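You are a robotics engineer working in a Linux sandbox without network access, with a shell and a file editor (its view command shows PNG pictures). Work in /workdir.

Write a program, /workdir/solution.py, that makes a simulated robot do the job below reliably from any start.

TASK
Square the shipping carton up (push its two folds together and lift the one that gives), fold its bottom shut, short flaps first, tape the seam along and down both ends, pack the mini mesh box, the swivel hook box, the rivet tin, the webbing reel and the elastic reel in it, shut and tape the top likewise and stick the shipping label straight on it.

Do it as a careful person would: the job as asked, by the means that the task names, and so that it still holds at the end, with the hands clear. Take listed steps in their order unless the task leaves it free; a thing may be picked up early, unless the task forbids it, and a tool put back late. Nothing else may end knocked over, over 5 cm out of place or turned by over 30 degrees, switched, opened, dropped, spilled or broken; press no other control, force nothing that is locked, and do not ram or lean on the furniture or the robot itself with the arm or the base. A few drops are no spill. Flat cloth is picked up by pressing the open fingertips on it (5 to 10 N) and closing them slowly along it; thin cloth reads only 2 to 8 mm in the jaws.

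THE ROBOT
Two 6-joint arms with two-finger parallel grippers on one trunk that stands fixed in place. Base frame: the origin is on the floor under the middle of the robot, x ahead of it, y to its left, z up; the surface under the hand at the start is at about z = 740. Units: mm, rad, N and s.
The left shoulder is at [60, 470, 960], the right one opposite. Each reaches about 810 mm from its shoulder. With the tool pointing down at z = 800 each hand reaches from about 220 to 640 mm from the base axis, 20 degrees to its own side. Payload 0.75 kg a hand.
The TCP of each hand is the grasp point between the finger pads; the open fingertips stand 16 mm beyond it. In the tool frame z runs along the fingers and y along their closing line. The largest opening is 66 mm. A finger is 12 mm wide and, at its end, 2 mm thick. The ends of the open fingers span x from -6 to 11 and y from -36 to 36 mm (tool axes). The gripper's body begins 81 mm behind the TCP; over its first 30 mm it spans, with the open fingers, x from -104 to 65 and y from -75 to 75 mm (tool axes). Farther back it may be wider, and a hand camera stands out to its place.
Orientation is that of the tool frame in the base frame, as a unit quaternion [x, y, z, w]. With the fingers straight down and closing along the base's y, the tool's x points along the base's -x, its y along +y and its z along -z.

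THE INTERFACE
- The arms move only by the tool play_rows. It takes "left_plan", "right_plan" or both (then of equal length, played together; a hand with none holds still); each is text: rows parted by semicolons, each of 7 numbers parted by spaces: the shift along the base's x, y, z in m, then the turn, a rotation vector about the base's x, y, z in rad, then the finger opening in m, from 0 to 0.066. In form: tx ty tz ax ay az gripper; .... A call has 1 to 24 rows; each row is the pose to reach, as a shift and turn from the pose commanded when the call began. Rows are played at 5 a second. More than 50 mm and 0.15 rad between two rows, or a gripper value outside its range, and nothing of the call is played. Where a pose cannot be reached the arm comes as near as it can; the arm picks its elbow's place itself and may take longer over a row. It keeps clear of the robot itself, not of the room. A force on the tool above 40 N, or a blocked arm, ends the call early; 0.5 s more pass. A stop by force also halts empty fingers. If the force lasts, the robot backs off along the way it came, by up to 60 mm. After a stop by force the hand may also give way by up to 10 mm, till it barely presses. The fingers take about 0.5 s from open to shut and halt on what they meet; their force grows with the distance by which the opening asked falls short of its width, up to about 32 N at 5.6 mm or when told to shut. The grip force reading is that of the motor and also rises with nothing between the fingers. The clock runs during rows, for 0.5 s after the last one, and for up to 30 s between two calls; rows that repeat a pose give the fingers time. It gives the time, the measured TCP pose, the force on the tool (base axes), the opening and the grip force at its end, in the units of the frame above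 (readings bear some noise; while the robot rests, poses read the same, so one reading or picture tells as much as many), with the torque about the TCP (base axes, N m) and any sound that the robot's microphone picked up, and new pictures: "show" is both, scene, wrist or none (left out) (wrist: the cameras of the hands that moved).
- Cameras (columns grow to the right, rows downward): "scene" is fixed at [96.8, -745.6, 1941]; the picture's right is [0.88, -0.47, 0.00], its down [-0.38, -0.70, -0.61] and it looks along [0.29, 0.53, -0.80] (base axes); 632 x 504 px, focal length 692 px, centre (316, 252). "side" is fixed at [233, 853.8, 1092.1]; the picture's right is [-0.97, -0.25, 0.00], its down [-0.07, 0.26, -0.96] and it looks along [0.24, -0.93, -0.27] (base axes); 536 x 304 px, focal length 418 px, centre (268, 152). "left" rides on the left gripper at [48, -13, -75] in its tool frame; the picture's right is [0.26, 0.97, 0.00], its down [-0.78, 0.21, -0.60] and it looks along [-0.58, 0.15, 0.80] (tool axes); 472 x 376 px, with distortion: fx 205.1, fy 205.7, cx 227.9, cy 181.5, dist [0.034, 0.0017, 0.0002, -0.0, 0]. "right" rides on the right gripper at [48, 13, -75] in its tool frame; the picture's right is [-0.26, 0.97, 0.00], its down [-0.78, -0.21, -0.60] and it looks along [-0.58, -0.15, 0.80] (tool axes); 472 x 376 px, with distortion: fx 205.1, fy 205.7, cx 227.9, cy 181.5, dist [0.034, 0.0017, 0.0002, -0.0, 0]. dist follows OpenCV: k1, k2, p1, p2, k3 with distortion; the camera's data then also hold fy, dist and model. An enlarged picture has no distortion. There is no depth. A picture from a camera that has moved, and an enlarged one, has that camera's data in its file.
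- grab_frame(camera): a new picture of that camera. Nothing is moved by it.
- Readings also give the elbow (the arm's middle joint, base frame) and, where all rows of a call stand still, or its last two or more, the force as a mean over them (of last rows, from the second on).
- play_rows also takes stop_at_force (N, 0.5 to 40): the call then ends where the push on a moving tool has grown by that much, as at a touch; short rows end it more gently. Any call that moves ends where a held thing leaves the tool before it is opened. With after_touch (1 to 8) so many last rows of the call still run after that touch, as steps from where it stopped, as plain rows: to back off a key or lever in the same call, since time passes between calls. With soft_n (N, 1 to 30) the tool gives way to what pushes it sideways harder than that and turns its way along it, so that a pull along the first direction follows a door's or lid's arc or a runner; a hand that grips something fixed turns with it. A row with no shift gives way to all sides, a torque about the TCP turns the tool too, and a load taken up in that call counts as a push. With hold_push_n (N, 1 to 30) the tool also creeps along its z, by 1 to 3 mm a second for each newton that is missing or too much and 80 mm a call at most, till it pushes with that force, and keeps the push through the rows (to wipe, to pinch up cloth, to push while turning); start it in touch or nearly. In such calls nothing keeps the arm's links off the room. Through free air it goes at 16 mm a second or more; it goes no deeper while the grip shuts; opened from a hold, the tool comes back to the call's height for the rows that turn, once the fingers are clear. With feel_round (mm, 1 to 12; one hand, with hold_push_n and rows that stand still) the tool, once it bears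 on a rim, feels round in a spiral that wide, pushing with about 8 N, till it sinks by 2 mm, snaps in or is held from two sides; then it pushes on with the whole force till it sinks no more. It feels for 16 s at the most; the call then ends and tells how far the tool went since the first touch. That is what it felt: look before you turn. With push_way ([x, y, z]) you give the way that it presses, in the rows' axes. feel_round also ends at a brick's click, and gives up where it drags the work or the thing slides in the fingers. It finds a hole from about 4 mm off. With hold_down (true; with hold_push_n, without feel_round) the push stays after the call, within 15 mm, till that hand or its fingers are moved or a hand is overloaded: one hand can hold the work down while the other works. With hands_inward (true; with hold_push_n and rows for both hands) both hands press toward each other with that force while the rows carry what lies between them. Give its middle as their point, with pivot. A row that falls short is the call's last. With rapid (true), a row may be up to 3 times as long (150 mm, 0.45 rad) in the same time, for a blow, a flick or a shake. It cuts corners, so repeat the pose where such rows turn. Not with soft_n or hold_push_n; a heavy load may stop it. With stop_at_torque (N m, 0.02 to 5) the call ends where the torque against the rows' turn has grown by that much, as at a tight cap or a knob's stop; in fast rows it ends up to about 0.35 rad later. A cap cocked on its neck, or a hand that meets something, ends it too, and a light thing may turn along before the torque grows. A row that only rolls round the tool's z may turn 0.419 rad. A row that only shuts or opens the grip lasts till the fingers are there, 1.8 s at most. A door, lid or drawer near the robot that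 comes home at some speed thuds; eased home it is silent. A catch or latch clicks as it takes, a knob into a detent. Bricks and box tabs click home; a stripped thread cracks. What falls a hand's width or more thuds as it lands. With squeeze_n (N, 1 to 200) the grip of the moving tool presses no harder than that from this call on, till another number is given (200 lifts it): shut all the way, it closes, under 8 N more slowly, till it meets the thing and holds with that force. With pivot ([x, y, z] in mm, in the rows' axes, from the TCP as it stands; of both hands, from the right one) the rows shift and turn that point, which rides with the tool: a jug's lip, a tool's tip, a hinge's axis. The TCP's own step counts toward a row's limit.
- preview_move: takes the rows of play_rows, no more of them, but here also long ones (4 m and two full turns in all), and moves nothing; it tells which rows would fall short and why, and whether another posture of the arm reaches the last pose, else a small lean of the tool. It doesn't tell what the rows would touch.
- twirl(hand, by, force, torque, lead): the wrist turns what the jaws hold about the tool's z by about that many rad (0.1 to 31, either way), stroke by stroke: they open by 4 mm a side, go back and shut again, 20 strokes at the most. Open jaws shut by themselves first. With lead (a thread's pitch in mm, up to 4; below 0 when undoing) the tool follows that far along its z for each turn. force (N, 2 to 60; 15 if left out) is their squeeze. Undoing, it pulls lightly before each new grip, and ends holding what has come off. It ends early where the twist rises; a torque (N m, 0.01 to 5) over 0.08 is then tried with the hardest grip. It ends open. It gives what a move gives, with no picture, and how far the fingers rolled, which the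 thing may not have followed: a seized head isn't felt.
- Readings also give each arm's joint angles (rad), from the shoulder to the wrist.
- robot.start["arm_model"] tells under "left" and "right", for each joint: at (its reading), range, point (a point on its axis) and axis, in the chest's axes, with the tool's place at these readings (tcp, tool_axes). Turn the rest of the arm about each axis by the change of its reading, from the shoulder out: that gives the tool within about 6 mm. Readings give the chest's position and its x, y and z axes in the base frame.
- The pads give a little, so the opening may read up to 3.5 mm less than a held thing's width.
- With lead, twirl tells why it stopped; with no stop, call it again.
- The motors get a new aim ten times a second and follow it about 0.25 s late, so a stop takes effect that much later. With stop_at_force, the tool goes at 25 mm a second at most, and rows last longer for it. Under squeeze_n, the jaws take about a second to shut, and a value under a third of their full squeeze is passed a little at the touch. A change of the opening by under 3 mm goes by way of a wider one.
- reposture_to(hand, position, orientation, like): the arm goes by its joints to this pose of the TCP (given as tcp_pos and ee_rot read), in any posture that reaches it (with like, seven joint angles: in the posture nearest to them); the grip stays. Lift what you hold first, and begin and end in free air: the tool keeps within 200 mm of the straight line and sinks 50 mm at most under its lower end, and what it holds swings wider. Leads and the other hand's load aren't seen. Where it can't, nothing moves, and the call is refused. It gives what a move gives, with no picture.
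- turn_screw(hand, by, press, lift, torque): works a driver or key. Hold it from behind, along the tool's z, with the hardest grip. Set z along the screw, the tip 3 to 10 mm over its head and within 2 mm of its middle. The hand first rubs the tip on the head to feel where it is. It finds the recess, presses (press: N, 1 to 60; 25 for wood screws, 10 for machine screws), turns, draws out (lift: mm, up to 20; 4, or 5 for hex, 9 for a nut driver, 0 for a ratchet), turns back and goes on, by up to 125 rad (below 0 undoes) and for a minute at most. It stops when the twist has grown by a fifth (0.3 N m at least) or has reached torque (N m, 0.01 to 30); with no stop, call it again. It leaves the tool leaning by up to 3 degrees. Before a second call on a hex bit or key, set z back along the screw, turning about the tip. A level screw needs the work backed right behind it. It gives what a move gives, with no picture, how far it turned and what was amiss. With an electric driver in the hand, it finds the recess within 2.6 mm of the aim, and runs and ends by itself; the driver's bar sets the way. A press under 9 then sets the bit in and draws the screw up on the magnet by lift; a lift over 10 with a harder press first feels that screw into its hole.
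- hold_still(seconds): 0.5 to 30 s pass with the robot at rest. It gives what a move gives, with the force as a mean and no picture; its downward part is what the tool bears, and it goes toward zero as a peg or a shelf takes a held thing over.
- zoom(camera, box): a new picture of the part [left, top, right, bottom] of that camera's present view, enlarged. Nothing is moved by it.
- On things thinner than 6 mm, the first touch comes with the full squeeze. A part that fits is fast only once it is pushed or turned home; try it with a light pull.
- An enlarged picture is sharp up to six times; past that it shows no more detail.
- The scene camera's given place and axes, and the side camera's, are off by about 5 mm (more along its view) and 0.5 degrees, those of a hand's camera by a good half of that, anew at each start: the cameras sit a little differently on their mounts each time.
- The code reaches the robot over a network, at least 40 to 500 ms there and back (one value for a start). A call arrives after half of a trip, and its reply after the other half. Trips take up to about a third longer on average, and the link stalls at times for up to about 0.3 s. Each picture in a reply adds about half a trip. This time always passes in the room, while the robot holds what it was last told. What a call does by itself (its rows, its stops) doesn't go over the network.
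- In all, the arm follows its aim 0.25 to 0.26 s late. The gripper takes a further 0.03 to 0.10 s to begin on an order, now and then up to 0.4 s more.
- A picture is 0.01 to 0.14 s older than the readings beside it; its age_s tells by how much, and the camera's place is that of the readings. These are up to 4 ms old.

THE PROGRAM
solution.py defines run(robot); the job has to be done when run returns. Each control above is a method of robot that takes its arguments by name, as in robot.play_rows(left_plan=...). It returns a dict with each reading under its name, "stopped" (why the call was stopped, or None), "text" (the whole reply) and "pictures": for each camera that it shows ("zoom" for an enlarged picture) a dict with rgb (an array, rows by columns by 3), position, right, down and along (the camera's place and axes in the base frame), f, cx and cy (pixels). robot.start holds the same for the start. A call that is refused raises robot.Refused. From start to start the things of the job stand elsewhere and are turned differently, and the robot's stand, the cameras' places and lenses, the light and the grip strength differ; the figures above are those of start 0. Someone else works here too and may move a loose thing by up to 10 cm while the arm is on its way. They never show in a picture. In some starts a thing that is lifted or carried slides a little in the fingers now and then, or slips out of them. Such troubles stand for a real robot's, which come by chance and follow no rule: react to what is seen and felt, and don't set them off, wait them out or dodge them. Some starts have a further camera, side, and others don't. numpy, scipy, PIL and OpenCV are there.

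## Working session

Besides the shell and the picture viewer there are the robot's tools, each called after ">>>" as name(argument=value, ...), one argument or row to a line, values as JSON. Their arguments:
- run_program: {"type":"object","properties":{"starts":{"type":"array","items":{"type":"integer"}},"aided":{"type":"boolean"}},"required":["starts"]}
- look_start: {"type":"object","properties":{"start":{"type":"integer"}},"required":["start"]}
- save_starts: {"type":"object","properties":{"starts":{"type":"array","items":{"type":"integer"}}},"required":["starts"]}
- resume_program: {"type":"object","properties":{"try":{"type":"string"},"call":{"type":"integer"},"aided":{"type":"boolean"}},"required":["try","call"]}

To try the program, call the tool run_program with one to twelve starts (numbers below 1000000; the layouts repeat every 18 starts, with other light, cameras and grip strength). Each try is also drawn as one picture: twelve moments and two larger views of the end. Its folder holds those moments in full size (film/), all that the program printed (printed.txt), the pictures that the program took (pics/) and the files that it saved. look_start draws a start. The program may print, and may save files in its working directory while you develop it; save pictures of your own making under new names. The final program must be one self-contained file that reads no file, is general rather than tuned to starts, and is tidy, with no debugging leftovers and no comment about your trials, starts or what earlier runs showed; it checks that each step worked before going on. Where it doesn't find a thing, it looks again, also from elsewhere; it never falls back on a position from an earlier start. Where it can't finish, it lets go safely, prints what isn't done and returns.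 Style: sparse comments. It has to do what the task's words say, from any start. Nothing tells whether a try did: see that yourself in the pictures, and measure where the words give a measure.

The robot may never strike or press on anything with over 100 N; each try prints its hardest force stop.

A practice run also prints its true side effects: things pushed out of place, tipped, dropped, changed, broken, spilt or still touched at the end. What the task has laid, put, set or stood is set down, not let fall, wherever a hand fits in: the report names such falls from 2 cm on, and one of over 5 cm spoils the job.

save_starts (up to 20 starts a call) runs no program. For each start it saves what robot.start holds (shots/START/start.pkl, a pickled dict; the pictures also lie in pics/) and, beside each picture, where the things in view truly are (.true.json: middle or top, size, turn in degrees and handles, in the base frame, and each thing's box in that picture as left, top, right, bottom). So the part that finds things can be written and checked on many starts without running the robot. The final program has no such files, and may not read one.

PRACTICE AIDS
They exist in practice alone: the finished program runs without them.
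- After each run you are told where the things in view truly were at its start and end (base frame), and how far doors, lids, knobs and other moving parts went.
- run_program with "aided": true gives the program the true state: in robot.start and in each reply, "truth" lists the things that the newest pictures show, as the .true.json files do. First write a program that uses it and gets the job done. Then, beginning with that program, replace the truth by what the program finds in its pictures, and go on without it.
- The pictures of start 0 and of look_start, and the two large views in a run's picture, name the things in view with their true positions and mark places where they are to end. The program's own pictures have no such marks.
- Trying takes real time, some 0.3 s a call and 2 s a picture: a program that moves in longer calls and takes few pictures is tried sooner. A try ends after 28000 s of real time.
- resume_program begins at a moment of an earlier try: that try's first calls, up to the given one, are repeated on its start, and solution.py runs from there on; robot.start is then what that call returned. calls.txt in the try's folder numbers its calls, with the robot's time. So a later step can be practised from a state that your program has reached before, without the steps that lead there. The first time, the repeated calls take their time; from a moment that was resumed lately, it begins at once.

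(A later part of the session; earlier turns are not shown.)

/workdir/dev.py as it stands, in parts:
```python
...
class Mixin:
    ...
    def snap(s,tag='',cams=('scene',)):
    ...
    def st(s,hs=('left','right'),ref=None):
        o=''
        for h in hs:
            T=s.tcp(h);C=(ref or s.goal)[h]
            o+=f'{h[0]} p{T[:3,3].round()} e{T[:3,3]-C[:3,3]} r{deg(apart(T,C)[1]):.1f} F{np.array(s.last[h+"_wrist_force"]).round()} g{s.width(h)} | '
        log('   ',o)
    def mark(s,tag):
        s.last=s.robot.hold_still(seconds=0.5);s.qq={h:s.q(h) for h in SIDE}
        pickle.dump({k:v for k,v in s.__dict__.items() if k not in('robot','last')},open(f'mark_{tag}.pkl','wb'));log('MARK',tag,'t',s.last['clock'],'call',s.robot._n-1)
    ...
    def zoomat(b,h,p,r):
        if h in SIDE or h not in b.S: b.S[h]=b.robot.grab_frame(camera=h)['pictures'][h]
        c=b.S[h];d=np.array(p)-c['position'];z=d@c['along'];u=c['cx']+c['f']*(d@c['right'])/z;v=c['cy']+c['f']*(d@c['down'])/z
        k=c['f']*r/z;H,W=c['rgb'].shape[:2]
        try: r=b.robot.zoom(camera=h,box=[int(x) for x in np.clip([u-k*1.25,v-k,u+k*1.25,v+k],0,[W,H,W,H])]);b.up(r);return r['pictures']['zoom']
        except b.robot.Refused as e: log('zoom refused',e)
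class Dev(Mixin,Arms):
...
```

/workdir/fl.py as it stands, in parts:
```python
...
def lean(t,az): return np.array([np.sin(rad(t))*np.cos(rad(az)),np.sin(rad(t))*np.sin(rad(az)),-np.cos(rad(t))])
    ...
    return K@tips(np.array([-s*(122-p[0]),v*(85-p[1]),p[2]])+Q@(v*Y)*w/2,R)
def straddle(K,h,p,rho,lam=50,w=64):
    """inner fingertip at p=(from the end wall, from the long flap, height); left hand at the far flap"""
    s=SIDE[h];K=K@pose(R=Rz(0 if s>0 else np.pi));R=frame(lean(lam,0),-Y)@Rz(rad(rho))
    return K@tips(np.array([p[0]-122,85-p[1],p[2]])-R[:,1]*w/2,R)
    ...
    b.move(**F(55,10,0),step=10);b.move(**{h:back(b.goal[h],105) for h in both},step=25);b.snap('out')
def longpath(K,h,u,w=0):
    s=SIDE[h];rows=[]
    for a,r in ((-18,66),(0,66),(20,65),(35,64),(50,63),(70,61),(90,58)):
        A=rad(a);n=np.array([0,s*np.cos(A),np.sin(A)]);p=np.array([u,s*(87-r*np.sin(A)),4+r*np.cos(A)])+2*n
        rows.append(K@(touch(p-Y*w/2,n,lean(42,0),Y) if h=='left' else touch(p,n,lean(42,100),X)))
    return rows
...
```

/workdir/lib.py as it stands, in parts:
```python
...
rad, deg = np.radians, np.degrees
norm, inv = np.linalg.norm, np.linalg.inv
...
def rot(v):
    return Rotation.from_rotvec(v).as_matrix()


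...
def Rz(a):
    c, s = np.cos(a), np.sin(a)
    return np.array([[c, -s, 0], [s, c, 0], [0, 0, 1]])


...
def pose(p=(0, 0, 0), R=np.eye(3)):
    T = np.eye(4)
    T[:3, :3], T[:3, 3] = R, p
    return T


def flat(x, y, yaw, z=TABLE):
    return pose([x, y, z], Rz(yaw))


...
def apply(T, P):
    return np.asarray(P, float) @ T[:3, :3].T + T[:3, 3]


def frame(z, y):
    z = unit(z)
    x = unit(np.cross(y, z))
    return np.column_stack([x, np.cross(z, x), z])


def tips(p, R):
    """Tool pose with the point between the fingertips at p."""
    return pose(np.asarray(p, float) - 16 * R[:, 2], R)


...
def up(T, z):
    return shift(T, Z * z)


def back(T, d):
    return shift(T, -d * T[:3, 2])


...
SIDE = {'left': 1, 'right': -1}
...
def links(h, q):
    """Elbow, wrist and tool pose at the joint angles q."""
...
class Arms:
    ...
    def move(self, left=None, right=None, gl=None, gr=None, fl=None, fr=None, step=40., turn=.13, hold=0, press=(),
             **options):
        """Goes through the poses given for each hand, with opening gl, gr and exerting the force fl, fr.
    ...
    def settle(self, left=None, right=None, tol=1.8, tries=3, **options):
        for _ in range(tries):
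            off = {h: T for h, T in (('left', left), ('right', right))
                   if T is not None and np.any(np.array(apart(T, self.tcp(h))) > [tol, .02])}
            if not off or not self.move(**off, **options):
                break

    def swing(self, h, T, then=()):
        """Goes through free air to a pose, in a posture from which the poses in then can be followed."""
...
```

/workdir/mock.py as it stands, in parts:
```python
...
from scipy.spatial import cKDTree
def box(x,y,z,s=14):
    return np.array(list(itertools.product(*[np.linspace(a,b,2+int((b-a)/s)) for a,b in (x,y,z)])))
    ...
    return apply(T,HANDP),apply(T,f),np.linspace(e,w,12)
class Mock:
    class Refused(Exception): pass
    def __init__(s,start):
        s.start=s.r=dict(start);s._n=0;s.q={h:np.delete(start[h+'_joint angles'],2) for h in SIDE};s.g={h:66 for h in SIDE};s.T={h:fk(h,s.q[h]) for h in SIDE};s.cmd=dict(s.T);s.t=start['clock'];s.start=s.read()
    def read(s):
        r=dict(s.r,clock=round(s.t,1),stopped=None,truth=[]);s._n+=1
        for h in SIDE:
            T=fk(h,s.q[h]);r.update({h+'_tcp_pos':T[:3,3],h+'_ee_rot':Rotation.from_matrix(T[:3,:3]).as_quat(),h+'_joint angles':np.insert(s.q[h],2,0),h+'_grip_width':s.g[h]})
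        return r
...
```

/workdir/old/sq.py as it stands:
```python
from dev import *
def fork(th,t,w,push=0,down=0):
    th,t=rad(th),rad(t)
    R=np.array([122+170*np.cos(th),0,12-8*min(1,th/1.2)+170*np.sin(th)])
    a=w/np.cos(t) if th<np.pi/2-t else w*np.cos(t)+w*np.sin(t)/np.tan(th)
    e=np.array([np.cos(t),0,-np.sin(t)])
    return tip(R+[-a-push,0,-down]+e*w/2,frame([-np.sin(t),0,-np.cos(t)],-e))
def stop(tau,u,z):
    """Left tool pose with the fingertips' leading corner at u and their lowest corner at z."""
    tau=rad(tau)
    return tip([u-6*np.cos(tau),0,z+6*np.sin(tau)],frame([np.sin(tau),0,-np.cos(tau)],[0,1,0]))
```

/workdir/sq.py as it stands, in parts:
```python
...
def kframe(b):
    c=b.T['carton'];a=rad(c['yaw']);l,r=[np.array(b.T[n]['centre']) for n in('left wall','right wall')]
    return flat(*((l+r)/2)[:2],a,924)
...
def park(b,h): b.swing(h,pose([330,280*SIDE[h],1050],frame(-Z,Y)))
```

View /workdir/v/a.png

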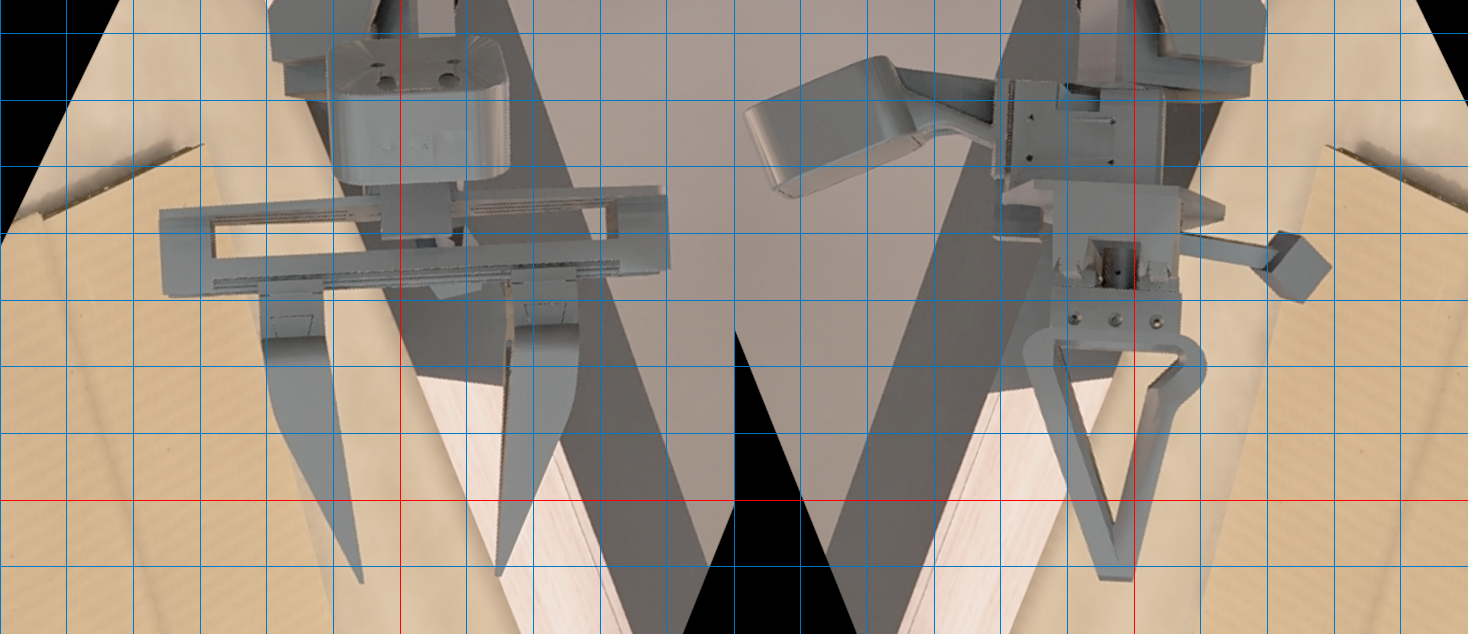

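```bash
cd /workdir
cat > hand.py <<'E'
from lib import *
def finger(s,w):
    P=[]
    for d in np.arange(0,88,3.):
        x1=np.interp(d,[0,50,65,73,78,87],[5,21,27,27,19,19]);i=8*d/75;t=np.interp(d,[0,50,72],[1.5,22,26])
        for x in np.linspace(-x1,x1,7): P+=[(x,s*(w/2+i),16-d),(x,s*(w/2+t),16-d)]
    return np.array(P)
def box(x,y,z,s=6):
    import itertools
    return np.array(list(itertools.product(*[np.linspace(a,b,2+int((b-a)/s)) for a,b in (x,y,z)])))
def rest(h,s=6): return np.vstack([box((-20,20),(-76,76),(-97,-71),s),box((-35,35),(-25,25),(-200,-85),2*s),box((-110,-60),(-26,26),(-139,-99),s),box((46,66),np.array([-10,10])-13*SIDE[h],(-87,-67),s)])
E
python3 - <<'E'
s=open('/workdir/mock.py').read()
a=s.index('def box(');c=s.index('class Mock')
s=s[:a]+'''import hand
HP={h:hand.rest(h,14) for h in SIDE}
def body(h,q,g):
    e,w,T=links(h,q)
    return apply(T,HP[h]),apply(T,np.vstack([hand.finger(s,g)[::5] for s in(1,-1)])),np.linspace(e,w,12)
'''+s[c:]
open('/workdir/mock.py','w').write(s)
E
cat > t.py <<'E'
from fl import *
from hand import *
def T(p,rho,psi,lam,w=64):
    R=rot(X*rad(psi))@frame(lean(lam,0),-Y)@Rz(rad(rho))
    return tips(np.array([p[0]-122,85-p[1],p[2]])-R[:,1]*w/2,R)
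def polar(P):
    y,z=87-P[:,1],P[:,2]-4;r=np.hypot(y,z);m=(r<86)&(abs(P[:,0])<121)
    return deg(np.arctan2(y,z))[m],r[m],P[m,0]
for lam,psi,rho in ((50,0,62),(50,20,62),(50,30,40),(50,32,20),(45,30,45),(48,25,50)):
    print('lam',lam,'psi',psi,'rho',rho)
    for y in (20,35,50,65):
        A=T((55,y,-6),rho,psi,lam);o,i,b=[apply(A,P) for P in (finger(-1,64),finger(1,64),rest('left'))]
        a,r,s=polar(o);a=a+deg(2/r);k=a.argmax();ai,ri,_=polar(i);ab,rb,_=polar(b)
        allp=np.vstack([i,b]);e=allp[(abs(allp[:,0]+122)<5)&(abs(allp[:,1])<87)][:,2].min()
        print('   y %d phi %.0f r %.0f s %.0f | inner gap %.0f body gap %.0f | end wall %.0f | min y %.0f'%(y,a[k],r[k],s[k],(ri*np.sin(rad(ai-a[k]))).min(),(rb*np.sin(rad(ab-a[k]))).min() if len(ab) else 99,e-2,allp[(allp[:,0]>-122)&(allp[:,2]<90)][:,1].min()))
E
python3 t.py
```

```text
lam 50 psi 0 rho 62
   y 20 phi 9 r 86 s -65 | inner gap 3 body gap -36 | end wall 0 | min y 30
   y 35 phi 21 r 37 s -29 | inner gap 14 body gap -42 | end wall 0 | min y 15
   y 50 phi 40 r 44 s -29 | inner gap 19 body gap -51 | end wall 0 | min y 0
   y 65 phi 52 r 54 s -29 | inner gap 21 body gap -55 | end wall 0 | min y -15
lam 50 psi 20 rho 62
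   y 20 phi 28 r 84 s -58 | inner gap 4 body gap -28 | end wall 3 | min y -13
   y 35 phi 37 r 50 s -29 | inner gap 13 body gap -27 | end wall 3 | min y -28
   y 50 phi 48 r 60 s -29 | inner gap 16 body gap -25 | end wall 3 | min y -43
   y 65 phi 56 r 71 s -29 | inner gap 18 body gap 99 | end wall 3 | min y -58
lam 50 psi 30 rho 40
   y 20 phi 21 r 86 s -68 | inner gap 17 body gap -24 | end wall -3 | min y -8
   y 35 phi 29 r 84 s -63 | inner gap 28 body gap -17 | end wall -3 | min y -23
   y 50 phi 37 r 84 s -58 | inner gap 36 body gap 99 | end wall -3 | min y -38
   y 65 phi 48 r 62 s -38 | inner gap 38 body gap 99 | end wall -3 | min y -53
lam 50 psi 32 rho 20
   y 20 phi 10 r 85 s -82 | inner gap 20 body gap -9 | end wall -6 | min y 5
   y 35 phi 19 r 86 s -81 | inner gap 36 body gap 5 | end wall -6 | min y -10
   y 50 phi 28 r 86 s -78 | inner gap 49 body gap 99 | end wall -6 | min y -25
   y 65 phi 39 r 48 s -50 | inner gap 54 body gap 99 | end wall -6 | min y -40
lam 45 psi 30 rho 45
   y 20 phi 25 r 84 s -58 | inner gap 15 body gap -18 | end wall 2 | min y -16
   y 35 phi 33 r 86 s -55 | inner gap 23 body gap -12 | end wall 2 | min y -31
   y 50 phi 41 r 53 s -32 | inner gap 29 body gap 99 | end wall 2 | min y -46
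   y 65 phi 52 r 63 s -32 | inner gap 30 body gap 99 | end wall 2 | min y -61
lam 48 psi 25 rho 50
   y 20 phi 24 r 84 s -60 | inner gap 11 body gap -25 | end wall 1 | min y -10
   y 35 phi 32 r 86 s -57 | inner gap 20 body gap -19 | end wall 1 | min y -25
   y 50 phi 42 r 54 s -32 | inner gap 26 body gap -14 | end wall 1 | min y -40
   y 65 phi 52 r 64 s -32 | inner gap 27 body gap 99 | end wall 1 | min y -55
```

```bash
cd /workdir; python3 - <<'E'
s=open('/workdir/fl.py').read()
a=s.index('def straddle');c=s.index('def longpath')
s=s[:a]+'''def straddle(K,h,p,rho=0,psi=0,lam=45,w=64):
    """inner fingertip at p=(from the end wall, from the long flap, height); left hand at the far flap"""
    s=SIDE[h];K=K@pose(R=Rz(0 if s>0 else np.pi));R=rot(X*rad(psi))@frame(lean(lam,0),Y)@Rz(rad(rho))
    return K@tips(np.array([p[0]-122,85-p[1],p[2]])+R[:,1]*w/2,R)
def shorts(b,K):
    pts=[(-30,72),(-6,72),(18,68),(38,50),(48,28),(50,10),(50,-8)]
    P={h:[straddle(K,h,(x,117,z)) for x,z in pts] for h in both}
    for h in both: b.swing(h,up(P[h][0],30),P[h]+[straddle(K,h,(56,30,-8),60,22)])
    b.move(**{h:P[h][0] for h in both},gl=64,gr=64);b.settle(**{h:P[h][0] for h in both});b.snap('s0')
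    b.move(**P,step=10,press=both);b.st();b.snap('short')
    b.move(**{h:[straddle(K,h,p) for p in ((30,117,40),(-20,117,75),(-20,30,75),(45,30,62))] for h in both},step=25);b.snap('over')
    b.move(**{h:straddle(K,h,(56,30,-10)) for h in both},step=10,press=both);b.st();b.snap('in')
def fork(b,K):
    F=lambda y,z,a,c:{h:straddle(K,h,(56,y,z),a,c) for h in both}
    for y,z,a,c in ((28,-10,20,20),(28,-10,45,22),(32,-8,62,22),(48,0,62,22),(64,6,62,22)):
        b.move(**F(y,z,a,c),step=6,turn=.1,press=both);b.st();b.snap((y,a))
    b.zoomat('scene',K[:3,3],200)
    b.move(**F(58,12,0,0),step=10);b.move(**{h:back(b.goal[h],110) for h in both},step=25);b.snap('out')
'''+s[c:]
open('/workdir/fl.py','w').write(s)
E
cat > solution.py <<'E'
import sys
sys.path.insert(0,'/workdir')
from fl import *
@guard
def run(robot):
    b=Dev(robot)
    park(b,'right');b.snap()
    K=kframe(b);shorts(b,K);fork(b,K)
    b.mark('fk')
E
python3 -c "
from fl import *
K=flat(420,0,rad(-90),924)
for h in both: print(apply(inv(K)@straddle(K,h,(56,30,-8),62,22),[[0,-32,16],[0,32,16],[-85,0,-120]]).round().tolist())"; python3 mock.py
```

```text
[[-66.0, 55.0, -8.0], [-26.0, 68.0, 40.0], [-114.0, -55.0, 103.0]]
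[[66.0, -55.0, -8.0], [26.0, -68.0, 40.0], [114.0, 55.0, 103.0]]
t 83 calls 29
```

```bash
cd /workdir && ls && cat solution.py && cat fl.py
```

```text
__pycache__
build.py
dev.py
dv.py
fl.py
hand.py
last.sh
lay.py
lib.py
mock.py
mont.py
old
pics
plan.py
pr.sh
resume.pkl
runs
shots
solution.py
sq.py
src
start0
t.py
v
import sys
sys.path.insert(0,'/workdir')
from fl import *
@guard
def run(robot):
    b=Dev(robot)
    park(b,'right');b.snap()
    K=kframe(b);shorts(b,K);fork(b,K)
    b.mark('fk')
from sq import *
def touch(p,n,d,y):
    R=frame(d,y);n=unit(n)
    return tips(np.asarray(p,float)+n*(6*abs(R[:,0]@n)+2*abs(R[:,1]@n)),R)
def lean(t,az): return np.array([np.sin(rad(t))*np.cos(rad(az)),np.sin(rad(t))*np.sin(rad(az)),-np.cos(rad(t))])
def orbit(b,K,K1):
    def at(K,out,z,t):
        K=up(K,z-24)
        return dict(left=K@touch([-120-out,0,0],-X,lean(60,0),Y),right=K@touch([120+out,0,0],X,lean(60,180-30*t),Y))
    for h in both: b.swing(h,at(K,60,130,0)[h],[at(K,0,0,0)[h],at(K1,0,0,1)[h]])
    b.move(**at(K,25,0,0),gl=52,gr=0);b.move(**at(K,0,0,0),step=10,press=both);b.move(fl=4*K[:3,0],fr=-4*K[:3,0])
    Ks=[(blend(K,K1,t),t) for t in (0,.25,.5,.75,1)]
    rows=[at(k,0,10,t) for k,t in Ks]+[at(K1,0,0,1)]
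    F=[4*k[:3,0] for k,t in Ks]
    b.move(left=[r['left'] for r in rows],right=[r['right'] for r in rows],fl=F,fr=[-f for f in F],step=20);b.st()
    b.move(fl=0,fr=0,press=both);b.move(**at(K1,25,0,1),step=12);b.snap('orbit')
def forkpose(K,h,v,p,w,psi,lam=47,flip=1):
    """inner fingertip at p=(from the end wall, from the long flap, height); v=-1 near flap"""
    s=SIDE[h];Q=rot(X*rad(psi)*v);R=Q@frame(lean(lam,90-90*s),-s*flip*Y)
    return K@tips(np.array([-s*(122-p[0]),v*(85-p[1]),p[2]])+Q@(v*Y)*w/2,R)
def straddle(K,h,p,rho=0,psi=0,lam=45,w=64):
    """inner fingertip at p=(from the end wall, from the long flap, height); left hand at the far flap"""
    s=SIDE[h];K=K@pose(R=Rz(0 if s>0 else np.pi));R=rot(X*rad(psi))@frame(lean(lam,0),Y)@Rz(rad(rho))
    return K@tips(np.array([p[0]-122,85-p[1],p[2]])+R[:,1]*w/2,R)
def shorts(b,K):
    pts=[(-30,72),(-6,72),(18,68),(38,50),(48,28),(50,10),(50,-8)]
    P={h:[straddle(K,h,(x,117,z)) for x,z in pts] for h in both}
    for h in both: b.swing(h,up(P[h][0],30),P[h]+[straddle(K,h,(56,30,-8),60,22)])
    b.move(**{h:P[h][0] for h in both},gl=64,gr=64);b.settle(**{h:P[h][0] for h in both});b.snap('s0')
    b.move(**P,step=10,press=both);b.st();b.snap('short')
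    b.move(**{h:[straddle(K,h,p) for p in ((30,117,40),(-20,117,75),(-20,30,75),(45,30,62))] for h in both},step=25);b.snap('over')
    b.move(**{h:straddle(K,h,(56,30,-10)) for h in both},step=10,press=both);b.st();b.snap('in')
def fork(b,K):
    F=lambda y,z,a,c:{h:straddle(K,h,(56,y,z),a,c) for h in both}
    for y,z,a,c in ((28,-10,20,20),(28,-10,45,22),(32,-8,62,22),(48,0,62,22),(64,6,62,22)):
        b.move(**F(y,z,a,c),step=6,turn=.1,press=both);b.st();b.snap((y,a))
    b.zoomat('scene',K[:3,3],200)
    b.move(**F(58,12,0,0),step=10);b.move(**{h:back(b.goal[h],110) for h in both},step=25);b.snap('out')
def longpath(K,h,u,w=0):
    s=SIDE[h];rows=[]
    for a,r in ((-18,66),(0,66),(20,65),(35,64),(50,63),(70,61),(90,58)):
        A=rad(a);n=np.array([0,s*np.cos(A),np.sin(A)]);p=np.array([u,s*(87-r*np.sin(A)),4+r*np.cos(A)])+2*n
        rows.append(K@(touch(p-Y*w/2,n,lean(42,0),Y) if h=='left' else touch(p,n,lean(42,100),X)))
    return rows
def longs(b,K):
    L,R=longpath(K,'left',-45,54),longpath(K,'right',0)
    wall=lambda o,z:K@touch([-40,-89-o,z],-Y,lean(42,100),X)
    b.move(**{h:[back(b.goal[h],20),up(back(b.goal[h],20),140)] for h in both})
    b.swing('left',up(L[0],50),L);b.swing('right',wall(40,130),[wall(0,-20)]+R)
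    b.move(left=L[0],right=wall(15,-20),gl=54,gr=0);b.settle(left=L[0],right=wall(15,-20))
    b.move(left=L[1:5],right=wall(-2,-20),step=8,press=both);b.st();b.snap('broken')
    b.move(right=[wall(20,-20),R[1]])
    b.move(right=R[1:],left=L[4],step=10,press=both);b.st();b.snap('near')
    b.move(left=L[4:],step=10,press=both);b.move(fl=-7*Z);b.st();b.snap('far')
    b.move(right=back(b.goal['right'],100));b.snap('hold');b.st();b.zoomat('scene',K[:3,3],200)
```

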